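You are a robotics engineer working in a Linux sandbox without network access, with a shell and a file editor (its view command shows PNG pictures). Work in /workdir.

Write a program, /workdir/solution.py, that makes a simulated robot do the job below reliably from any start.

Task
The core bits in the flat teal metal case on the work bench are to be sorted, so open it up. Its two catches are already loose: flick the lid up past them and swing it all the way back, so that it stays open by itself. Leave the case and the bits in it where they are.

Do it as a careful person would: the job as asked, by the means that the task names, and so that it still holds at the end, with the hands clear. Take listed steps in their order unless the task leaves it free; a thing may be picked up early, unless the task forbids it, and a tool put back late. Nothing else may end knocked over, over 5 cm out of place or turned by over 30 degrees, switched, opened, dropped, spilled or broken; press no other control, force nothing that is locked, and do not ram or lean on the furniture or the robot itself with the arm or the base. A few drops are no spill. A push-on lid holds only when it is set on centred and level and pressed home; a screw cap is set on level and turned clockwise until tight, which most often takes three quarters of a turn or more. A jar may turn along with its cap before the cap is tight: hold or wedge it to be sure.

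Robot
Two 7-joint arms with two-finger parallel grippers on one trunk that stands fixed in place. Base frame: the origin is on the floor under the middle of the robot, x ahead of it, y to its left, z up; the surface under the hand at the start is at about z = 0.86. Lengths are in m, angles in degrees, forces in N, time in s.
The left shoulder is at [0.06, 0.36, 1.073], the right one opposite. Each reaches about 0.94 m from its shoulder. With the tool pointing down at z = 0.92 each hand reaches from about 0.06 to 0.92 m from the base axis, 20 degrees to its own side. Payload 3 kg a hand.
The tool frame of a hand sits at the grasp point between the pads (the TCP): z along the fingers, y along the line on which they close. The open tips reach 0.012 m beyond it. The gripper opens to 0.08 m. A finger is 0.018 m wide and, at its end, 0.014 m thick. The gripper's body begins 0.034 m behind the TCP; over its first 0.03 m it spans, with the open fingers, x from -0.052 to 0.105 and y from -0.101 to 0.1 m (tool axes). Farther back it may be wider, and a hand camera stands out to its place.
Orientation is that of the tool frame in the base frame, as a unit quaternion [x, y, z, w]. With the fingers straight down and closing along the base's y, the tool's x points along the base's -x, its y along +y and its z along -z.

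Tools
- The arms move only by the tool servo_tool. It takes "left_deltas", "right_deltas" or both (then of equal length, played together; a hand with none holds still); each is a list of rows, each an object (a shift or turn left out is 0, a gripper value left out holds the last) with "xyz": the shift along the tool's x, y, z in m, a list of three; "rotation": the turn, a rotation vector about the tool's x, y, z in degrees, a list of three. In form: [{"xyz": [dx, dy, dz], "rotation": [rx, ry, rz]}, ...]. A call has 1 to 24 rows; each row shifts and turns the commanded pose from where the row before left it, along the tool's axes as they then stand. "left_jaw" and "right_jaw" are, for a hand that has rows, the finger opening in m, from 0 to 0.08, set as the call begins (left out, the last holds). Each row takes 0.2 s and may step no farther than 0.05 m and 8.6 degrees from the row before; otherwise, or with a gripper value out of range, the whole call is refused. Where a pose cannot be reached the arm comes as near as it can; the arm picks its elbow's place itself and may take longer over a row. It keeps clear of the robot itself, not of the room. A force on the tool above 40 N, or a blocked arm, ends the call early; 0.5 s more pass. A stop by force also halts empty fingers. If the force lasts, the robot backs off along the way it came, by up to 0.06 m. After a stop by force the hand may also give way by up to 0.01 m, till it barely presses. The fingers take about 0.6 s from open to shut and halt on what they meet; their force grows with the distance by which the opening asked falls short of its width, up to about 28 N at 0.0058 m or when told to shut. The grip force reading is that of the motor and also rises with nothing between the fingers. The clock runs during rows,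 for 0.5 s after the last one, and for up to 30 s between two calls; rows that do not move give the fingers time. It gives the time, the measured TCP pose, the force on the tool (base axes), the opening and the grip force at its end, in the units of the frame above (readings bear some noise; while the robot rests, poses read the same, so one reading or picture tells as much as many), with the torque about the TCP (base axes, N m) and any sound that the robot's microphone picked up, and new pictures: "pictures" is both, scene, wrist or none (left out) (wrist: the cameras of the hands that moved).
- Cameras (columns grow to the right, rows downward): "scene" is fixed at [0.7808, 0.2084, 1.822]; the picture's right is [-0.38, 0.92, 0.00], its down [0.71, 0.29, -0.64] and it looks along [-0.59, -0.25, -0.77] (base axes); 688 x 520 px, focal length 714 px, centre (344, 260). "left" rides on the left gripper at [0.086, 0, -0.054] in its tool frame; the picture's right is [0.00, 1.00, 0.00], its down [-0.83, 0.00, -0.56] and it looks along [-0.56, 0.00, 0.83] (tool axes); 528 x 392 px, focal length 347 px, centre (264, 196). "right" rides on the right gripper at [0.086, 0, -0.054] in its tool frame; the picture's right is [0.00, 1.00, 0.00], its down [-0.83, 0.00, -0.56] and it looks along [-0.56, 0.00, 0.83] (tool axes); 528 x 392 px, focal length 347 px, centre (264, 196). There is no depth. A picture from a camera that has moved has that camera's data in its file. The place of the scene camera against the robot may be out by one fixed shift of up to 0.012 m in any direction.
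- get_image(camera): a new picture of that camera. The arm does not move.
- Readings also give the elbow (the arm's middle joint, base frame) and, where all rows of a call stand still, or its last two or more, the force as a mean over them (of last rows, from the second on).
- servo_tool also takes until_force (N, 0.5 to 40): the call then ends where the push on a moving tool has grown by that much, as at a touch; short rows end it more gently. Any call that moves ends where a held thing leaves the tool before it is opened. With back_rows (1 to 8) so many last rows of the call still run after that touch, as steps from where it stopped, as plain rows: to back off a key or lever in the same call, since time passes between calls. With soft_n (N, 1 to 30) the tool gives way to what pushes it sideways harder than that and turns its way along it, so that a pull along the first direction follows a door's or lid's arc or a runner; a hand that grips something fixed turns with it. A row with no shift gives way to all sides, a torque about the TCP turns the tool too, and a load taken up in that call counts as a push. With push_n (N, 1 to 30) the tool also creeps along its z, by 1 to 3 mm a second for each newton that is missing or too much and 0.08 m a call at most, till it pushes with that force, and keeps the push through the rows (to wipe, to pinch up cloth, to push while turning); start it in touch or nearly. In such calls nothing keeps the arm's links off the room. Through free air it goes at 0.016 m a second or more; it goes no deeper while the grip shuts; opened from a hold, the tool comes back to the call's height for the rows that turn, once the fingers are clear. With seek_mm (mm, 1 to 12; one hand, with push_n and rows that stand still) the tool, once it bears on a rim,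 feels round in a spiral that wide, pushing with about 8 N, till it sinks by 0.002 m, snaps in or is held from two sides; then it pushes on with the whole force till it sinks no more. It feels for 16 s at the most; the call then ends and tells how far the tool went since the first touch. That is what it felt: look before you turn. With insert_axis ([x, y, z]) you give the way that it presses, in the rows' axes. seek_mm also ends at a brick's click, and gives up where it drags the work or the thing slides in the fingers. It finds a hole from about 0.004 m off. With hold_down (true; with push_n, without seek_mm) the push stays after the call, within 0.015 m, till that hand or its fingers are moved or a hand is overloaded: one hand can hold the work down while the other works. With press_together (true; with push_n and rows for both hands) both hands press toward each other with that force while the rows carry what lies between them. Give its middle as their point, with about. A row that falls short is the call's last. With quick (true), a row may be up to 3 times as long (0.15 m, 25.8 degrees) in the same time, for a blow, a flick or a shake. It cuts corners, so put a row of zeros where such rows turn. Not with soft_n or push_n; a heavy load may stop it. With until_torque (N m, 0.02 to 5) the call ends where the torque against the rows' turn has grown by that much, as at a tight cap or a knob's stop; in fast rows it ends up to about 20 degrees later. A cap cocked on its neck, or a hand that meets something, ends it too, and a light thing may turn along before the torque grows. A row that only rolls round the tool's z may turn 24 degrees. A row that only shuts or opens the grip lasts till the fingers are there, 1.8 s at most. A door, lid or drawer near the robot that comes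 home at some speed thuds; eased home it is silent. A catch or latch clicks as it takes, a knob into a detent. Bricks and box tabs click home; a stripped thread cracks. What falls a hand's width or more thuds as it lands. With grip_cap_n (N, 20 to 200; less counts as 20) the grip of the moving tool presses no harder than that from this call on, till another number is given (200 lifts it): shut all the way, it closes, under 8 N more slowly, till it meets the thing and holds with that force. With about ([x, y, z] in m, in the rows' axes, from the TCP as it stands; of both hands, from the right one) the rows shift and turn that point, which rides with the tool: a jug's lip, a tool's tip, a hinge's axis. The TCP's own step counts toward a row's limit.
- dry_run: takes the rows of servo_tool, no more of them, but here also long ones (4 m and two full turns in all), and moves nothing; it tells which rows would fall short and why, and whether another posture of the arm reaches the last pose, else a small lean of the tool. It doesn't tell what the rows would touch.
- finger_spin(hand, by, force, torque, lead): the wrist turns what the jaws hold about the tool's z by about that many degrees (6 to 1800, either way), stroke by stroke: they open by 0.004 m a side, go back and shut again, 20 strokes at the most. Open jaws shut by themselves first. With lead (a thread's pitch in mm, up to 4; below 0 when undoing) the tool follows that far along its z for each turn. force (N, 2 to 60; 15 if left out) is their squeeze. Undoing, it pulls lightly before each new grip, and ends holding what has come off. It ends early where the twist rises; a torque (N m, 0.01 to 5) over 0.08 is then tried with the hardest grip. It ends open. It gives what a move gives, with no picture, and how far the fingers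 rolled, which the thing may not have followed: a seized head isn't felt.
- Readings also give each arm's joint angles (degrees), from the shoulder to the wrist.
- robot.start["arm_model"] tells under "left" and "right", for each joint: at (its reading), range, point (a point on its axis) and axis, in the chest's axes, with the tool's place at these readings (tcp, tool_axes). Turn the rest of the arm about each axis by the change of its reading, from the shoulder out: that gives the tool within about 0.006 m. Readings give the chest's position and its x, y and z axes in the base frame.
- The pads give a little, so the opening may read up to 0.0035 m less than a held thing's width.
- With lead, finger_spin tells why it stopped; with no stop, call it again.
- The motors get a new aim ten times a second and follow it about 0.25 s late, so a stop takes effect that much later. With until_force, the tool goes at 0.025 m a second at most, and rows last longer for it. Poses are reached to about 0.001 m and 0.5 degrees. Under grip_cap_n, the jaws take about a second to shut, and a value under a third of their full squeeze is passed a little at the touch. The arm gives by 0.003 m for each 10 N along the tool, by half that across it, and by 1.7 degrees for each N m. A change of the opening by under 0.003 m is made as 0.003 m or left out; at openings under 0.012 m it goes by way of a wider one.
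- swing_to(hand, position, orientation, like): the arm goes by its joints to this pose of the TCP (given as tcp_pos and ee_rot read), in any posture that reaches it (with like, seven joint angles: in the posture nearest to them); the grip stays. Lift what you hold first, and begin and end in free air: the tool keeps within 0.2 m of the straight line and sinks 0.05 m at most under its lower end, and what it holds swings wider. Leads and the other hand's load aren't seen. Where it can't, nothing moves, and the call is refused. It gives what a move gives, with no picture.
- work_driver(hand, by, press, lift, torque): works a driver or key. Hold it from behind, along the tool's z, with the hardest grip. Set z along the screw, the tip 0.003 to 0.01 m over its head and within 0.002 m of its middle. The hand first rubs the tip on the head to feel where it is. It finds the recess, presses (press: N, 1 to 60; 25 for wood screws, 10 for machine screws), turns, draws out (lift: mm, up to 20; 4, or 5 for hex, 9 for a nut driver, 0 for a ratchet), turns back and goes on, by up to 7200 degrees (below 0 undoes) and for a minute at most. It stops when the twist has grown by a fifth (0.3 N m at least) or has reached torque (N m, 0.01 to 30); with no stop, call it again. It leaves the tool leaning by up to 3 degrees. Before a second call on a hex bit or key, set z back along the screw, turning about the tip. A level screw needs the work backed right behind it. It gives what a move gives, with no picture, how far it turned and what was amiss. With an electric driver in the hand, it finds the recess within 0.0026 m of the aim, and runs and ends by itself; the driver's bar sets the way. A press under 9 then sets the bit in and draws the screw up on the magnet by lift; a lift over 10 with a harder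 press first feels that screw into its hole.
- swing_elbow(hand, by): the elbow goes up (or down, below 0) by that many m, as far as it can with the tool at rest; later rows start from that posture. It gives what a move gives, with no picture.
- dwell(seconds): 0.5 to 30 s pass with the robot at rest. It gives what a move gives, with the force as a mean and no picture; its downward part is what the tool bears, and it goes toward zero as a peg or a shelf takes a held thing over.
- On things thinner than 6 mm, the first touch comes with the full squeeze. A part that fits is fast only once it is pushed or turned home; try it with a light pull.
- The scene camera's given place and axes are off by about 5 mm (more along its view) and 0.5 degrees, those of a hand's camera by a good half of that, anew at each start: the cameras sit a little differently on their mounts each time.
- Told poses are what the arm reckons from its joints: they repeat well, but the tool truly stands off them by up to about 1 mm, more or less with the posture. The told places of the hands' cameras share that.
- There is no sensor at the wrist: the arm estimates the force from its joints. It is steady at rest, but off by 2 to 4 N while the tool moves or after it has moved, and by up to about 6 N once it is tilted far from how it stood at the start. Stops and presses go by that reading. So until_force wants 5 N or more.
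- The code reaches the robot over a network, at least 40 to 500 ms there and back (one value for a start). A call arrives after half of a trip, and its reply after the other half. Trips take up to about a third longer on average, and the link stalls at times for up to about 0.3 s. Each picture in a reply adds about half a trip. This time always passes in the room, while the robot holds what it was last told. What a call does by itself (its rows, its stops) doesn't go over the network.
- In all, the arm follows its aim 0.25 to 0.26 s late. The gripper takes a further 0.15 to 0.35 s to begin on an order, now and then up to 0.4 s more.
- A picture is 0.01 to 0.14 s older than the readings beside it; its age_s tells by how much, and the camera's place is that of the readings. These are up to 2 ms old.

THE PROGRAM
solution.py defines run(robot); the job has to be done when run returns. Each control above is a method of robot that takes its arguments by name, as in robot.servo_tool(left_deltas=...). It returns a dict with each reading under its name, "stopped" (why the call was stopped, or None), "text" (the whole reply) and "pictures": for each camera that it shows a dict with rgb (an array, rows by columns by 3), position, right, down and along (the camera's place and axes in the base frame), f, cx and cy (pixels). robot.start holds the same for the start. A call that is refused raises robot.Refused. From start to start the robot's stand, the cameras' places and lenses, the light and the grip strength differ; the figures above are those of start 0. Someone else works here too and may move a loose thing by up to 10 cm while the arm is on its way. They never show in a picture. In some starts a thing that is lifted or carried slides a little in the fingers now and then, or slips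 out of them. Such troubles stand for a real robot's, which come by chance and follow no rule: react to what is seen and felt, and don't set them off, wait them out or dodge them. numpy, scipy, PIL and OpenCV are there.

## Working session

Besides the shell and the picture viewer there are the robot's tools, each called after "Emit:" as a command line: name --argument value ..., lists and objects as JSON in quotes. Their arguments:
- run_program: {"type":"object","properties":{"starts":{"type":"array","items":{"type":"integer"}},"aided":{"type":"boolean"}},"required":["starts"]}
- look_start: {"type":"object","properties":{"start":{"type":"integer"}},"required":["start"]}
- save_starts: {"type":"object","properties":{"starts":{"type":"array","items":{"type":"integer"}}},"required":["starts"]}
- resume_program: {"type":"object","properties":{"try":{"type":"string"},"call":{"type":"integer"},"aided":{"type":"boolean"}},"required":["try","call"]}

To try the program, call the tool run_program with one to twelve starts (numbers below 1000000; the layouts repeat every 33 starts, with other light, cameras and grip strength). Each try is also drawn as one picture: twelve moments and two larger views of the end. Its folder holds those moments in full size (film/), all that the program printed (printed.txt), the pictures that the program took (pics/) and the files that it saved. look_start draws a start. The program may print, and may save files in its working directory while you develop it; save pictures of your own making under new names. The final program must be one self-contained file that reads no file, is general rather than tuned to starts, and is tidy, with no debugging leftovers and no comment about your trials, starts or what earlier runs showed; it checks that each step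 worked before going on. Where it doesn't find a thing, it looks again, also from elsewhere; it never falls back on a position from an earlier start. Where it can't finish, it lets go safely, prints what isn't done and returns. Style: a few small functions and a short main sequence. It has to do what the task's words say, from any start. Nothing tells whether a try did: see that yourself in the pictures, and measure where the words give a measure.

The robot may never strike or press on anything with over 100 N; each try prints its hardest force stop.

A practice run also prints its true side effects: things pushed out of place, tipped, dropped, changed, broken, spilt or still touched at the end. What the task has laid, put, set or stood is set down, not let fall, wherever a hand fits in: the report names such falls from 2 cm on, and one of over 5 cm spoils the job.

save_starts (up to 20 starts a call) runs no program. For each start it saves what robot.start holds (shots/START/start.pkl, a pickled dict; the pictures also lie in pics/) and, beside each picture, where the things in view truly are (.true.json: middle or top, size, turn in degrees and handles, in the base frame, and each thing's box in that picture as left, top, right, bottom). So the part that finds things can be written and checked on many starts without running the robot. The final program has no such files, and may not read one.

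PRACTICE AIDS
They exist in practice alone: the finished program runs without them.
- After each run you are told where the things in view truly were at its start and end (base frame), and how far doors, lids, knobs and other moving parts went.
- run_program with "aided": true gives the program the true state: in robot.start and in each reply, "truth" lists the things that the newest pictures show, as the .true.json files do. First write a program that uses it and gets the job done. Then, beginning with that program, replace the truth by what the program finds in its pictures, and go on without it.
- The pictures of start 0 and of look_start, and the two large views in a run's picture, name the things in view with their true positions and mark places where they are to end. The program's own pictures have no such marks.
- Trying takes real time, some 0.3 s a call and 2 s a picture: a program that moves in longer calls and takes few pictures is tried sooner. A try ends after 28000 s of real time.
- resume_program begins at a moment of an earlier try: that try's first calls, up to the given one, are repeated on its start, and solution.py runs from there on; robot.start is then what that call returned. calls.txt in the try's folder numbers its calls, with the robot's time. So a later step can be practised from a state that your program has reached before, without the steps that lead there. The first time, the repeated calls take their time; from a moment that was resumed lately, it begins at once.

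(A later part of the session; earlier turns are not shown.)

View /workdir/pics/z.png

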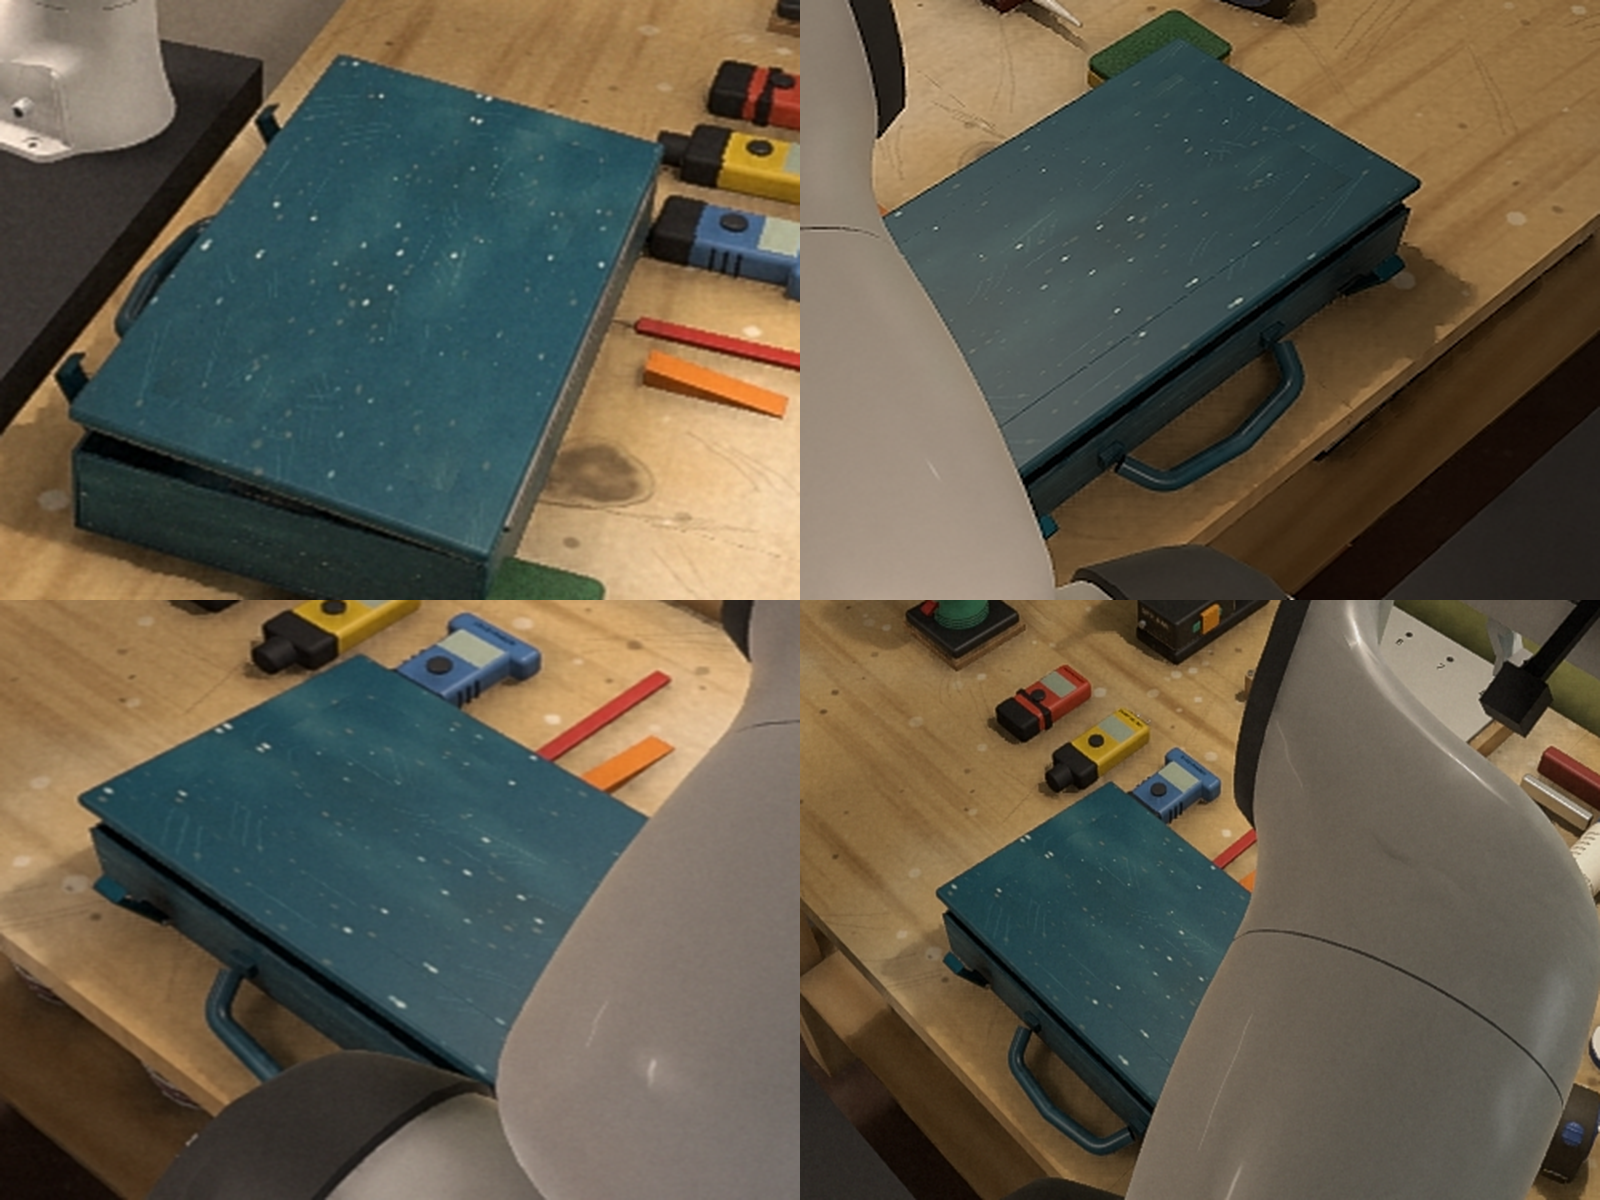

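View /workdir/pics/m1.png

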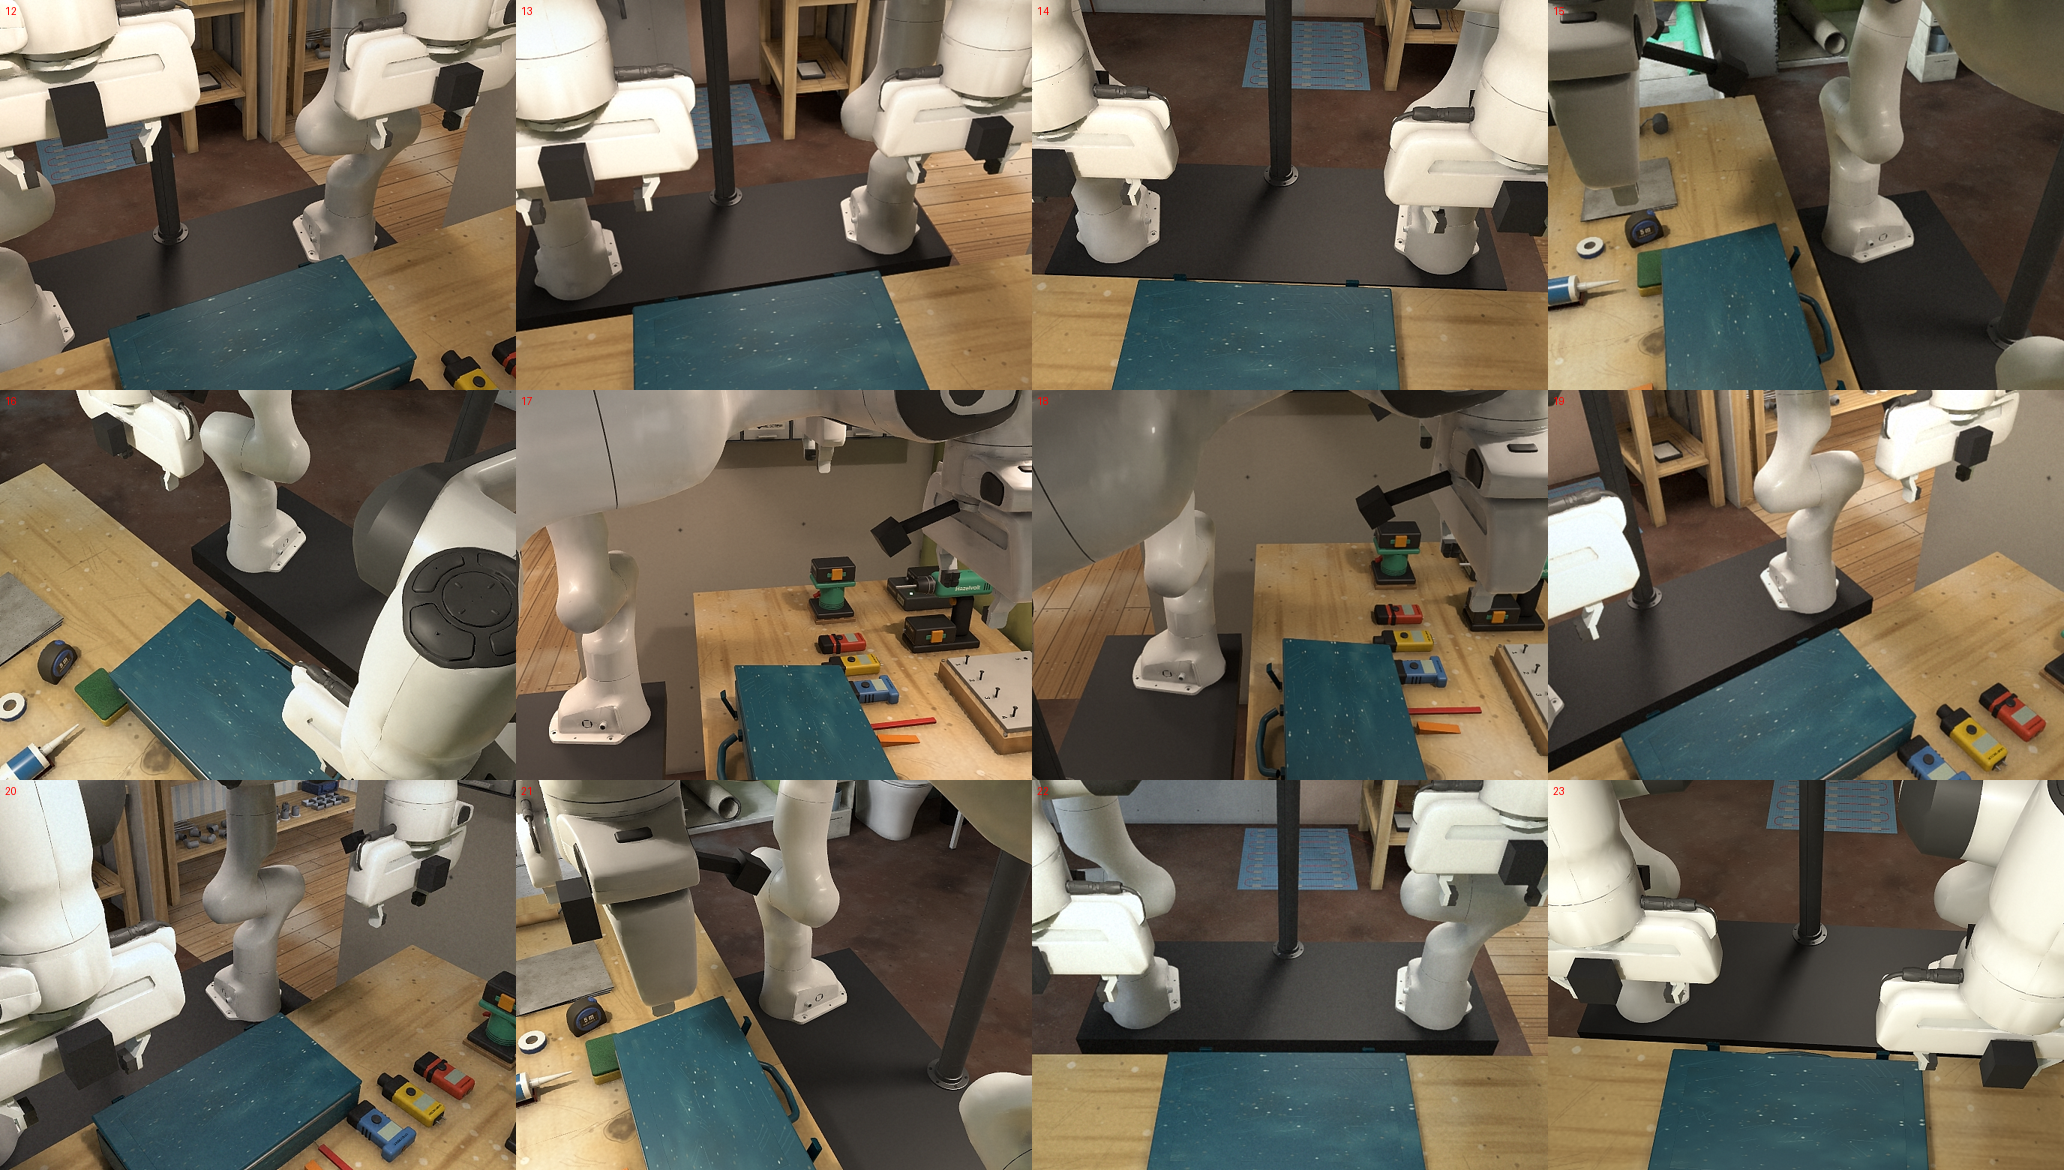

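```bash
cd /workdir; cat > lib.py <<'E'
import numpy as np
from scipy.spatial.transform import Rotation as Rot

def pose(r, hand):
    return np.array(r[hand+'_tcp_pos'], float), Rot.from_quat(r[hand+'_ee_rot']).as_matrix()

def frame(z, y):
    z=np.array(z,float); z/=np.linalg.norm(z)
    y=np.array(y,float); y-=z*(y@z); y/=np.linalg.norm(y)
    return np.column_stack([np.cross(y,z),y,z])

def rows_between(p0,R0,p1,R1,step=0.045,turn=8.0):
    rv=Rot.from_matrix(R0.T@R1).as_rotvec()
    n=max(1,int(np.ceil(max(np.linalg.norm(p1-p0)/step,np.degrees(np.linalg.norm(rv))/turn))))
    rows=[];R=R0
    for i in range(n):
        rows.append({'xyz':(R.T@(p1-p0)/n).tolist(),'rotation':np.degrees(rv/n).tolist()})
        R=R@Rot.from_rotvec(rv/n).as_matrix()
    return rows

class Arm:
    def __init__(s,robot,hand):
        s.robot=robot;s.hand=hand;s.r=robot.start
    def go(s,p,R,step=0.045,turn=8.0,**kw):
        p0,R0=pose(s.r,s.hand)
        rows=rows_between(p0,R0,np.array(p,float),R,step,turn)
        pic=kw.pop('pictures',None)
        for i in range(0,len(rows),24):
            k=dict(kw)
            if pic and i+24>=len(rows): k['pictures']=pic
            s.r=s.robot.servo_tool(**{s.hand+'_deltas':rows[i:i+24]},**k)
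            if s.r['stopped']: break
        p1,R1=pose(s.r,s.hand)
        print('go',np.round(p,3),'->',p1,'ang',round(np.degrees(Rot.from_matrix(R.T@R1).magnitude()),1),s.r['stopped'],s.r[s.hand+'_force'],s.r[s.hand+'_joint angles'])
        return s.r
CAM=np.array([0.086,0,-0.054]); 
CAMR=np.column_stack([[0,1,0],[-0.827,0,-0.563],[-0.563,0,0.827]])
def cam_pose(eye,target,right):
    C=frame(np.array(target,float)-eye,np.cross(np.array(target,float)-eye,right))
    R=C@np.linalg.inv(CAMR); R=Rot.from_matrix(R).as_matrix()
    return np.array(eye)-R@CAM,R
E
cat > ex.py <<'E'

def run(robot):
    print([k for k in robot.start])
    a=Arm(robot,'left')
    D=frame([0,0,-1],[0,1,0])
    a.go([0.30,0.15,1.3],D,pictures='both')
    a.go([0.28,0.1,1.1],D,pictures='wrist')
    print(a.r['text'])
    p,R=cam_pose(np.array([0.2,0.15,1.05]),[0.37,0.1,0.93],[0,1,0]); a.go(p,R,pictures='both')
    a.go([0.33,0.3,1.15],D)
    R=frame([0,0,-1],[1,0,0]); a.go([0.42,0.3,1.1],R,pictures='wrist')
    R=frame([0,-1,-1],[1,0,0]); a.go([0.42,0.28,1.0],R,pictures='both')
    R=frame([0,-1,-0.5],[1,0,0]); a.go([0.40,0.26,0.96],R,pictures='both')
E
cat lib.py ex.py > solution.py
```

```text
(no output)
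```

Emit:
run_program --starts '[1]' --aided true

```text
start 1: the program ran to its end; ended at 14 s after 7 calls; force stops 0; side effects: none; picture: runs/004_start1/film.png
truly, at the start (base frame, m): drill bit case lid middle [0.48, 0.0, 0.942], turned to 6.2 degrees (shut 0.0, open 105.0)
truly, at the end (base frame, m): drill bit case lid middle [0.48, 0.0, 0.942], turned to 6.2 degrees (shut 0.0, open 105.0); drill bit case left catch middle [0.351, 0.148, 0.907], turned to 25.0 degrees (shut 0.0, open 80.0); damp meter middle [0.646, 0.29, 0.874], turned -90.0 degrees; drill bit case handle middle [0.335, -0.001, 0.885], turned to 22.4 degrees (shut -60.0, open 25.0); stud finder middle [0.65, 0.19, 0.874], turned -90.0 degrees; drill bit case middle [0.48, 0.0, 0.892], turned -90.0 degrees; carpenter's pencil middle [0.68, 0.09, 0.863], turned -180.0 degrees; levelling wedge middle [0.66, 0.045, 0.868], turned -180.0 degrees; drill bit case right catch middle [0.351, -0.148, 0.907], turned to 25.0 degrees (shut 0.0, open 80.0)
truly, parts that move: drill bit case lid turns from 0 (shut) to 105 (open) degrees: 6.2 at the start, 6.2 to 6.2 on the way, 6.2 at the end; drill bit case left catch turns from 0 (shut) to 80 (open) degrees: 25 at the start, 25 to 25 on the way, 25 at the end; drill bit case handle turns from -60 (shut) to 25 (open) degrees: 22.4 at the start, 22.4 to 22.4 on the way, 22.4 at the end; drill bit case right catch turns from 0 (shut) to 80 (open) degrees: 25 at the start, 25 to 25 on the way, 25 at the end; damp meter button slides from 0 (shut) to 3 (open) mm: -0 at the start, -0 to -0 on the way, -0 at the end; stud finder button slides from 0 (shut) to 3 (open) mm: -0 at the start, -0 to -0 on the way, -0 at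 the end
['stopped', 'text', 'time', 'left_tcp_pos', 'left_ee_rot', 'left_force', 'left_ft_torque', 'left_finger_gap', 'left_grasp_force', 'left_joint angles', 'left_elbow', 'right_tcp_pos', 'right_ee_rot', 'right_force', 'right_ft_torque', 'right_finger_gap', 'right_grasp_force', 'right_joint angles', 'right_elbow', 'chest position', 'chest axes', 'truth', 'pictures', 'arm_model']
go [0.3  0.15 1.3 ] -> [0.3    0.1498 1.2996] ang 0.2 None [1.6, 1.4, -0.5] [13.9, -42.0, 16.0, 120.8, 10.7, 99.8, 27.9]
go [0.28 0.1  1.1 ] -> [0.2794 0.0995 1.1012] ang 0.1 None [1.0, 0.0, 0.0] [18.2, -44.0, 27.0, 149.5, 19.3, 72.3, 32.2]
time: 3.3
left_tcp_pos: [0.2794, 0.0995, 1.1012]
left_ee_rot: [0.0, 1.0, 0.001, 0.0]
left_force: [1.0, 0.0, 0.0]
left_ft_torque: [-0.05, -0.09, -0.03]
left_finger_gap: 0.08
left_grasp_force: 0.1
left_joint angles: [18.2, -44.0, 27.0, 149.5, 19.3, 72.3, 32.2]
left_elbow: [-0.11, 0.3761, 1.351]
right_tcp_pos: [0.5108, -0.2717, 1.3248]
right_ee_rot: [0.0, 1.0, 0.0, 0.0]
right_force: [-0.5, 1.7, 0.0]
right_ft_torque: [-0.15, 0.0, -0.04]
right_finger_gap: 0.08
right_grasp_force: 0.1
right_joint angles: [5.2, -14.4, 4.8, 96.8, 1.2, 97.6, 10.0]
right_elbow: [0.0609, -0.353, 1.3999]
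left joints allow a turn about the tool's z of: [320.0, -130.0]
chest position: [-0.0001, 0.0002, 1.0732]
chest axes: [[1.0, 0.0, 0.0001], [0.0, 1.0, -0.0001], [-0.0001, 0.0001, 1.0]]
go [0.297 0.128 1.031] -> [0.2973 0.1283 1.0307] ang 0.5 None [1.1, -1.2, 1.9] [26.4, -53.7, 26.5, 173.9, 25.9, 36.5, 18.9]
go [0.33 0.3  1.15] -> [0.3292 0.3007 1.1503] ang 0.3 None [-0.3, 1.7, -1.1] [6.0, -53.6, 4.6, 151.2, 3.9, 82.2, 8.3]
go [0.42 0.3  1.1 ] -> [0.42   0.2992 1.099 ] ang 0.4 None [-0.9, 1.2, 0.5] [27.7, -35.3, -15.9, 146.8, -10.0, 68.0, -71.6]
go [0.42 0.28 1.  ] -> [0.42   0.2801 1.0004] ang 0.4 None [-0.1, -1.8, 0.8] [46.2, -35.3, -52.0, 159.6, 24.9, 46.5, -107.7]
go [0.4  0.26 0.96] -> [0.3994 0.2595 0.9594] ang 0.4 None [0.6, -2.6, 0.2] [61.5, -37.6, -74.2, 162.3, 39.4, 46.0, -127.7]
```

```bash
cd /workdir; ls runs/004_start1 runs/004_start1/pics; cat > mont.py <<'E'
import sys,glob
from PIL import Image,ImageDraw
out=sys.argv[1]; n=int(sys.argv[2]); fs=sys.argv[3:]
W,H=(792,588) if n<=2 else (660,490) if n==3 else (500,372)
M=Image.new('RGB',(W*n,H*((len(fs)+n-1)//n)))
for i,f in enumerate(fs):
    im=Image.open(f).convert('RGB').resize((W,H),Image.LANCZOS); ImageDraw.Draw(im).text((4,4),f[-34:],fill='red'); M.paste(im,((i%n)*W,(i//n)*H))
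M.save(out)
E
python3 mont.py pics/z.png 2 runs/004_start1/pics/00[1-9]*_left.png; python3 - <<'E'
import json,glob
seen=set()
for f in glob.glob('/workdir/runs/004_start1/pics/*.true.json'):
    for t in json.load(open(f))['things']:
        if t['name'] not in seen and ('case' in t['name'] or 'bit' in t['name']): seen.add(t['name']); print(t)
E
```

```text
runs/004_start1:
calls.txt
film
film.png
pics
printed.txt
solution.py

runs/004_start1/pics:
000_left.json
000_left.png
000_right.json
000_right.png
000_scene.json
000_scene.png
001_left.json
001_left.png
001_scene.json
001_scene.png
002_left.json
002_left.png
003_left.json
003_left.png
003_scene.json
003_scene.png
005_left.json
005_left.png
006_left.json
006_left.png
006_scene.json
006_scene.png
007_left.json
007_left.png
007_scene.json
007_scene.png
```

View /workdir/pics/z.png

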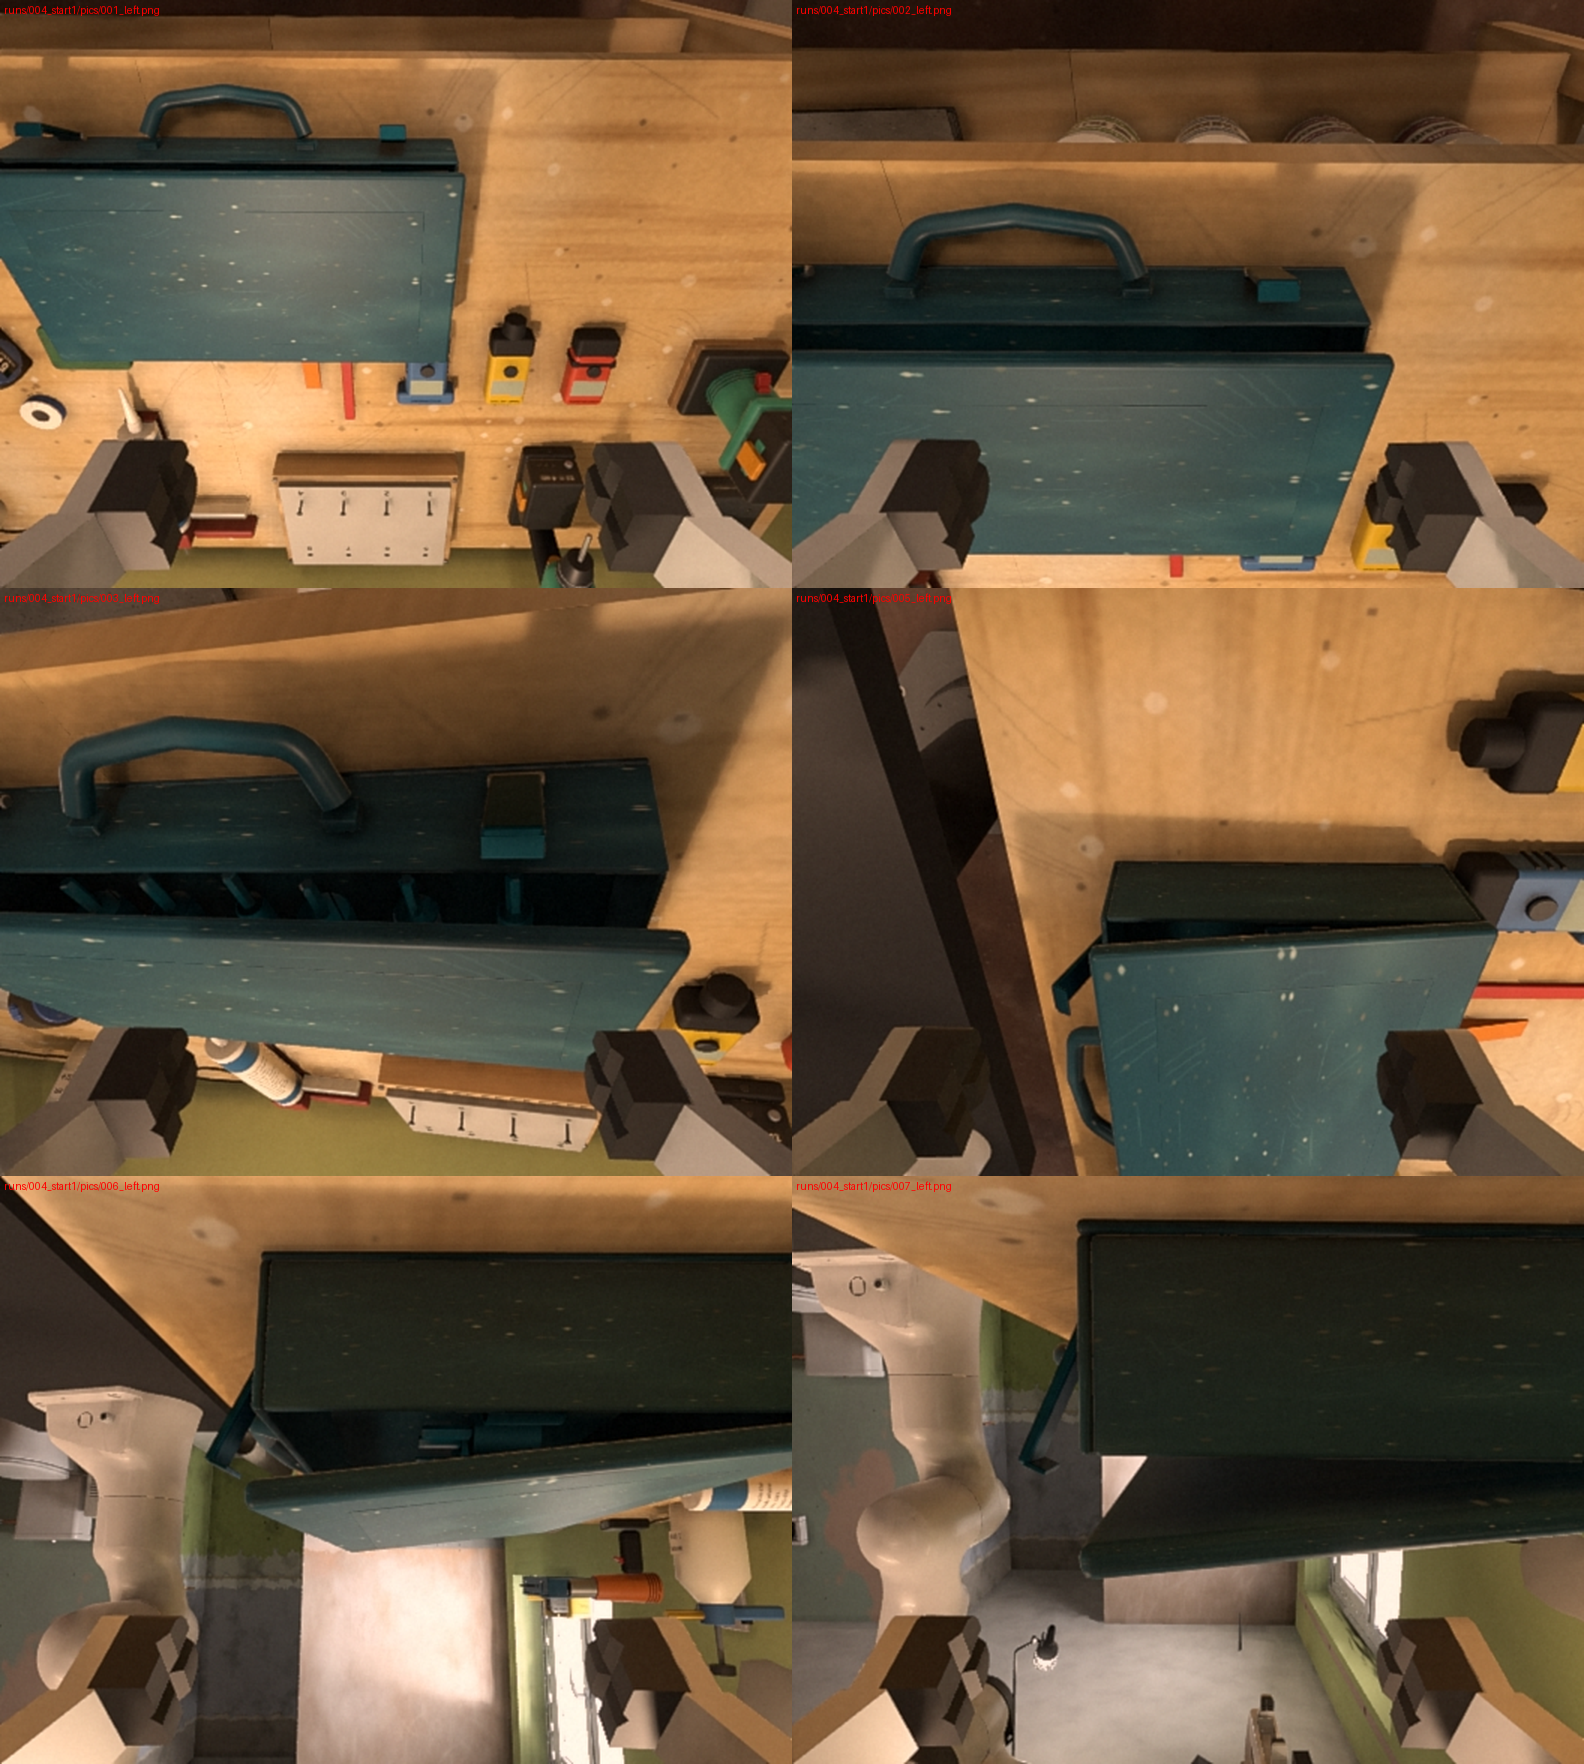

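```bash
cd /workdir; cat > ex.py <<'E'

def run(robot):
    a=Arm(robot,'left')
    D=frame([0,0,-1],[0,1,0])
    a.go([0.30,0.15,1.3],D,pictures='wrist')
    for t in a.r['truth']:
        if 'case' in t['name'] or 'bit' in t['name']: print(t)
    a.go([0.45,0.10,1.2],frame([0,0,-1],[1,0,0]),left_jaw=0.03)
    b=Arm(robot,'right'); b.r=a.r
    p,R=cam_pose(np.array([0.45,-0.15,1.21]),[0.45,0.1,1.21],[-1,0,0]); b.go(p,R,pictures='both')
    print(b.r['text'])
E
cat lib.py ex.py > solution.py
```

```text
(no output)
```

Emit:
run_program --starts '[1]' --aided true

```text
start 1: the program ran to its end; ended at 8 s after 3 calls; force stops 0; side effects: none; picture: runs/005_start1/film.png
truly, at the start (base frame, m): drill bit case lid middle [0.48, 0.0, 0.942], turned to 6.2 degrees (shut 0.0, open 105.0)
truly, at the end (base frame, m): drill bit case lid middle [0.48, 0.0, 0.942], turned to 6.2 degrees (shut 0.0, open 105.0); drill bit case left catch middle [0.351, 0.148, 0.907], turned to 25.0 degrees (shut 0.0, open 80.0); drill bit case middle [0.48, 0.0, 0.892], turned -90.0 degrees; drill bit case handle middle [0.335, -0.001, 0.885], turned to 22.4 degrees (shut -60.0, open 25.0); drill bit case right catch middle [0.351, -0.148, 0.907], turned to 25.0 degrees (shut 0.0, open 80.0); stud finder button middle [0.642, 0.19, 0.891], slid to -0.0 (shut 0.0, open 0.003); levelling wedge middle [0.66, 0.045, 0.868], turned -180.0 degrees; stud finder middle [0.65, 0.19, 0.874], turned -90.0 degrees; carpenter's pencil middle [0.68, 0.09, 0.863], turned -180.0 degrees; damp meter button middle [0.642, 0.29, 0.891], slid to -0.0 (shut 0.0, open 0.003); damp meter middle [0.646, 0.29, 0.874], turned -90.0 degrees; sponge middle [0.61, -0.21,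 0.876]
truly, parts that move: drill bit case lid turns from 0 (shut) to 105 (open) degrees: 6.2 at the start, 6.2 to 6.2 on the way, 6.2 at the end; drill bit case left catch turns from 0 (shut) to 80 (open) degrees: 25 at the start, 25 to 25 on the way, 25 at the end; drill bit case handle turns from -60 (shut) to 25 (open) degrees: 22.4 at the start, 22.4 to 22.4 on the way, 22.4 at the end; stud finder button slides from 0 (shut) to 3 (open) mm: -0 at the start, -0 to -0 on the way, -0 at the end; drill bit case right catch turns from 0 (shut) to 80 (open) degrees: 25 at the start, 25 to 25 on the way, 25 at the end; damp meter button slides from 0 (shut) to 3 (open) mm: -0 at the start, -0 to -0 on the way, -0 at the end
go [0.3  0.15 1.3 ] -> [0.3    0.1498 1.2996] ang 0.2 None [1.6, 1.4, -0.5] [13.9, -42.0, 16.0, 120.8, 10.7, 99.8, 27.9]
{'name': 'drill bit case lid', 'centre': [0.48, 0.0, 0.942], 'handles': [[0.369, 0.0, 0.954]], 'moves': 'turns', 'axis': [0.0, 1.0, 0.0], 'pivot': [0.59, 0.0, 0.924], 'now': 6.2, 'shut_open': [0.0, 105.0]}
{'name': 'drill bit case left catch', 'centre': [0.351, 0.148, 0.907], 'handles': [[0.343, 0.148, 0.922]], 'moves': 'turns', 'axis': [0.0, -1.0, 0.0], 'pivot': [0.365, 0.148, 0.879], 'now': 25.0, 'shut_open': [0.0, 80.0]}
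{'name': 'drill bit case handle', 'centre': [0.335, -0.001, 0.885], 'handles': [[0.326, 0.0, 0.881]], 'moves': 'turns', 'axis': [0.0, -1.0, 0.0], 'pivot': [0.358, 0.0, 0.895], 'now': 22.4, 'shut_open': [-60.0, 25.0]}
go [0.45 0.1  1.2 ] -> [0.4492 0.0994 1.2008] ang 0.4 None [-0.4, -0.2, 0.8] [29.6, -16.9, 3.6, 117.7, 1.3, 79.0, -57.6]
go [ 0.45  -0.057  1.251] -> [ 0.4498 -0.0571  1.2507] ang 0.3 None [0.4, 2.7, 2.9] [39.7, -26.7, -12.6, 132.4, 53.6, 56.1, -87.5]
time: 7.9
left_tcp_pos: [0.4489, 0.0995, 1.2008]
left_ee_rot: [0.708, 0.706, -0.001, 0.001]
left_force: [0.3, 0.3, -0.2]
left_ft_torque: [-0.1, -0.23, 0.05]
left_finger_gap: 0.0299
left_grasp_force: 0.0
left_joint angles: [29.6, -16.9, 3.6, 117.8, 1.3, 78.9, -57.4]
left_elbow: [0.046, 0.362, 1.3989]
right_tcp_pos: [0.4498, -0.0571, 1.2507]
right_ee_rot: [-0.624, 0.625, 0.329, 0.333]
right_force: [0.4, 2.7, 2.9]
right_ft_torque: [-0.25, 0.31, -0.42]
right_finger_gap: 0.08
right_grasp_force: 0.1
right_joint angles: [39.7, -26.7, -12.6, 132.4, 53.6, 56.1, -87.5]
right_elbow: [0.018, -0.419, 1.391]
right joints allow a turn about the tool's z of: [210.0, -200.0]
chest position: [-0.0001, -0.0, 1.0732]
chest axes: [[1.0, 0.0, 0.0002], [0.0, 1.0, 0.0001], [-0.0002, -0.0001, 1.0]]
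```

```bash
cd /workdir; python3 - <<'E'
from PIL import Image
im=Image.open('runs/005_start1/pics/003_right.png').rotate(180).resize((1584,1176),Image.LANCZOS); im.save('pics/z.png')
E
cat runs/005_start1/pics/003_right.json; grep -h -o '{"name": "drill bit case",[^}]*}' shots/*/pics/*.true.json | sort | uniq -c
```

```text
{"position": [0.4496, -0.1511, 1.2084], "right": [-1.0, 0.0034, -0.0051], "down": [-0.0051, -0.002, 1.0], "along": [0.0034, 1.0, 0.002], "f": 346.8, "cx": 264.0, "cy": 196.0, "age_s": 0.036}
```

View /workdir/pics/z.png

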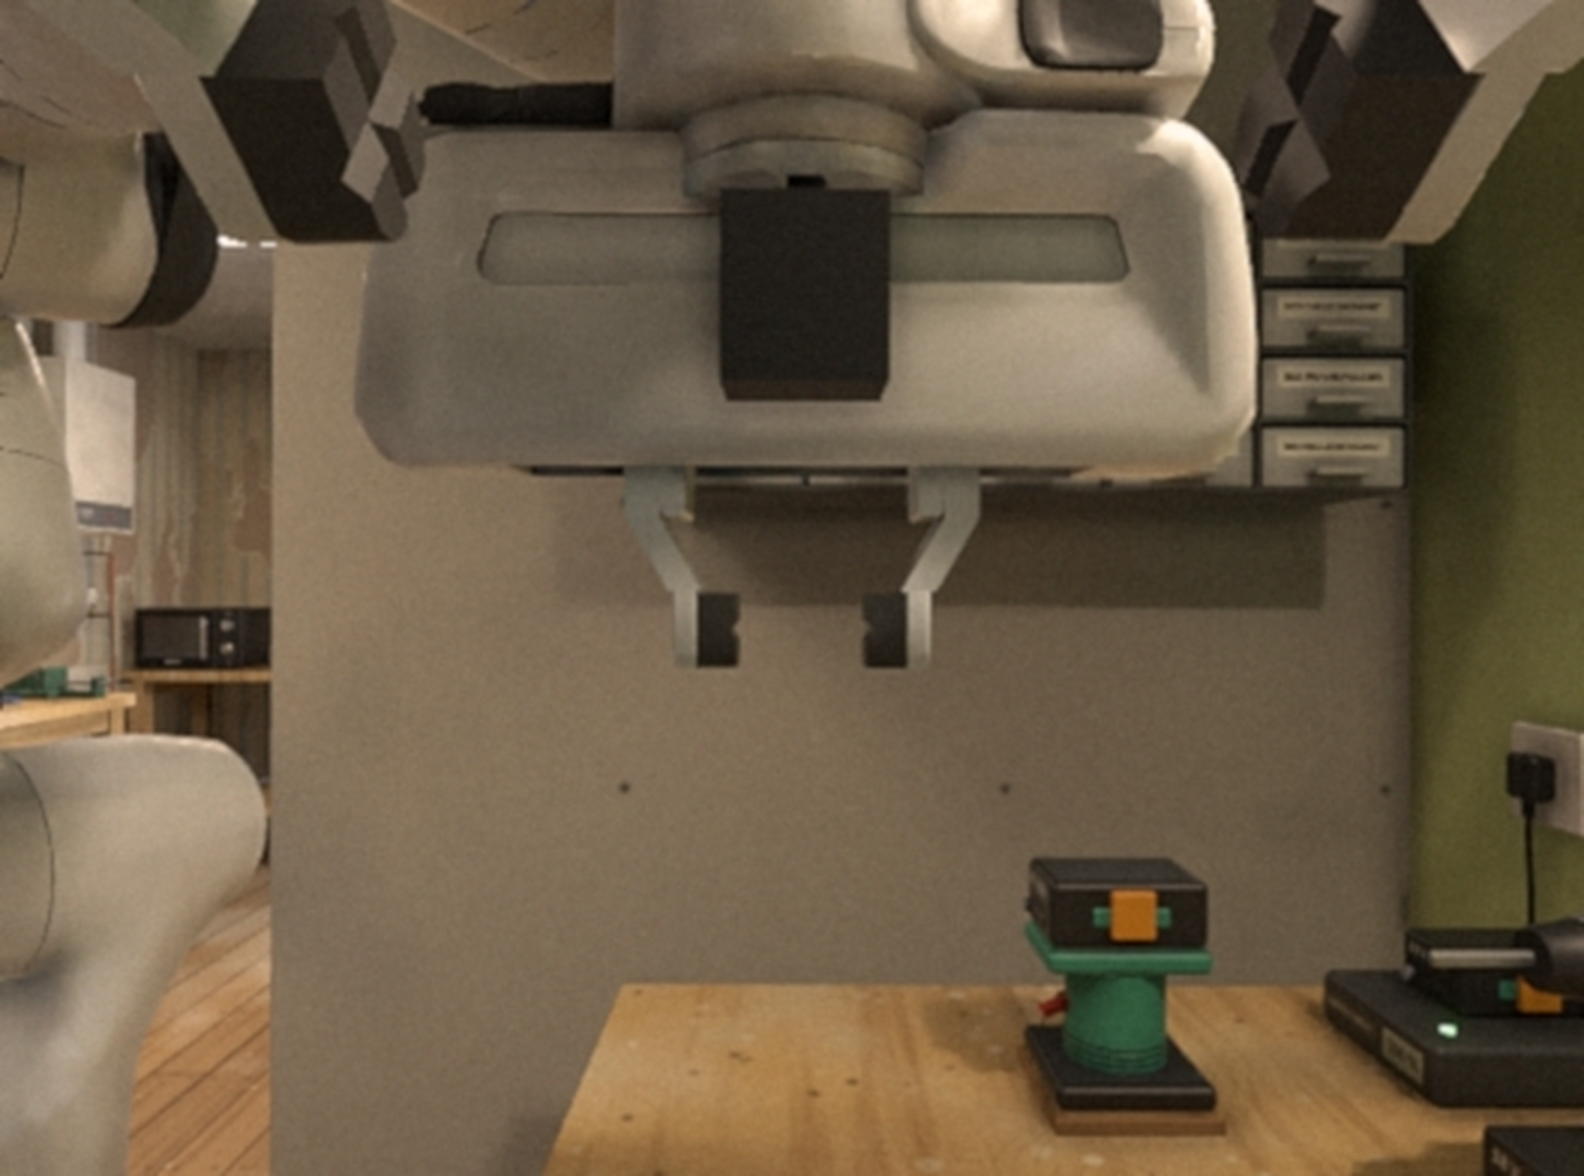

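```bash
cd /workdir; cat > geo.py <<'E'
import json,numpy as np,cv2
def load(f):
    c=json.load(open(f+'.json')); c={k:np.array(v) if isinstance(v,list) else v for k,v in c.items()}
    c['rgb']=cv2.imread(f+'.png')[:,:,::-1].copy(); return c
def ray(c,u,v): return c['along']+c['right']*(u-c['cx'])/c['f']+c['down']*(v-c['cy'])/c['f']
def hit(c,u,v,ax,val):
    d=ray(c,u,v); return c['position']+d*(val-c['position'][ax])/d[ax]
def tri(obs):
    A=np.zeros((3,3));b=np.zeros(3)
    for c,u,v in obs:
        d=ray(c,u,v);d/=np.linalg.norm(d);P=np.eye(3)-np.outer(d,d);A+=P;b+=P@c['position']
    return np.linalg.solve(A,b)
E
python3 - <<'E'
from geo import *
P='runs/004_start1/pics/'
c6,c7,c3,c1,c2=[load(P+n) for n in ('006_left','007_left','003_left','001_left','002_left')]
# body top front-left corner
print(tri([(c6,262/1.5,(1412-1176)/1.5),(c7,(1085-792)/1.5,(1452-1176)/1.5),(c3,667/1.5,(869-588)/1.5),(c2,(1369-792)/1.5,324/1.5)]))
im=np.vstack([cv2.resize((255*(c['rgb'][r0:r0+130,130:430]/255.)**0.55).astype(np.uint8)[:,:,::-1],None,fx=5,fy=5,interpolation=cv2.INTER_CUBIC) for c,r0 in ((c6,120),(c7,160))])
cv2.imwrite('pics/z.png',im)
E
```

```text
[0.37213874 0.20210877 0.92269496]
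```

View /workdir/pics/z.png

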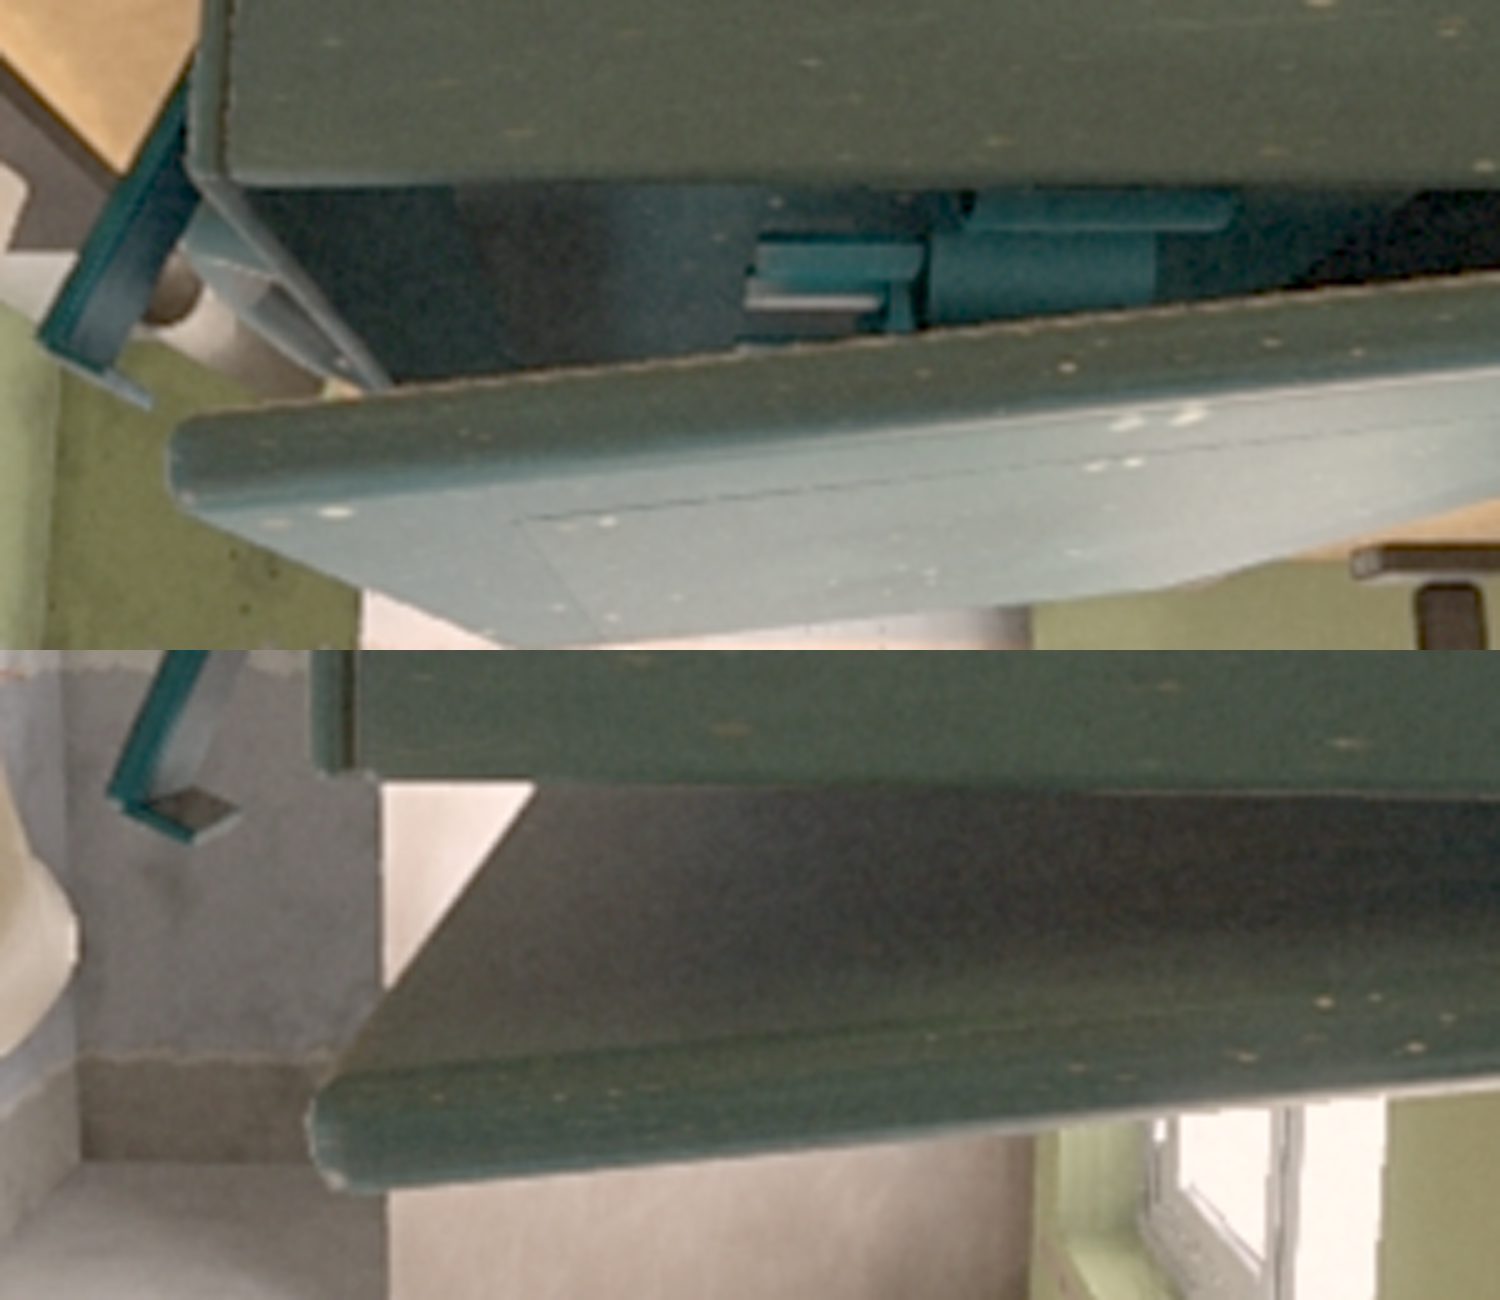

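```bash
cd /workdir; python3 - <<'E'
from geo import *
np.set_printoptions(precision=4,suppress=True)
P='runs/004_start1/pics/'
c6,c7,c3,c1,c2,c5=[load(P+n) for n in ('006_left','007_left','003_left','001_left','002_left','005_left')]
print(c7['position'],c6['position'])
for n,(u,v) in dict(walltop=(330,772),walltop2=(1400,792),lidtop=(345,1190),lidfront=(308,1130),lidbot=(350,1075),lidtop2=(1400,1088),lidbot2=(1400,965)).items():
    print(n,hit(c7,130+u/5,160+(v-650)/5,1,0.2))
for n,(u,v) in dict(walltop=(200,180),lidtop=(200,510),lidfront=(167,460),lidbot=(200,412),lidtop2=(1400,378),lidbot2=(1400,278)).items():
    print(n,hit(c6,130+u/5,120+(v)/5,1,0.2))
print('FL',tri([(c1,465/1.5,176/1.5),(c2,(1393-792)/1.5,362/1.5),(c3,688/1.5,(940-588)/1.5),(c5,(1090-792)/1.5,(955-588)/1.5),(c6,130+170/5,120+480/5)]))
print('BL',tri([(c1,449/1.5,360/1.5),(c2,(1322-792)/1.5,554/1.5),(c5,(1497-792)/1.5,(932-588)/1.5)]))
print('BR',hit(c1,48/1.5,360/1.5,2,0.932))
E
```

```text
[0.3999 0.3466 0.9069] [0.4202 0.3798 0.9786]
walltop [0.3708 0.2    0.9226]
walltop2 [0.4618 0.2    0.9239]
lidtop [0.3712 0.2    0.9595]
lidfront [0.3681 0.2    0.9541]
lidbot [0.3719 0.2    0.9491]
lidtop2 [0.4634 0.2    0.9499]
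lidbot2 [0.4627 0.2    0.939 ]
walltop [0.3701 0.2    0.9217]
lidtop [0.3717 0.2    0.9575]
lidfront [0.368  0.2    0.9522]
lidbot [0.3712 0.2    0.9472]
lidtop2 [0.4979 0.2    0.9441]
lidbot2 [0.4988 0.2    0.9332]
FL [0.3707 0.2052 0.955 ]
BL [0.5866 0.2055 0.9357]
BR [ 0.5888 -0.2233  0.932 ]
```

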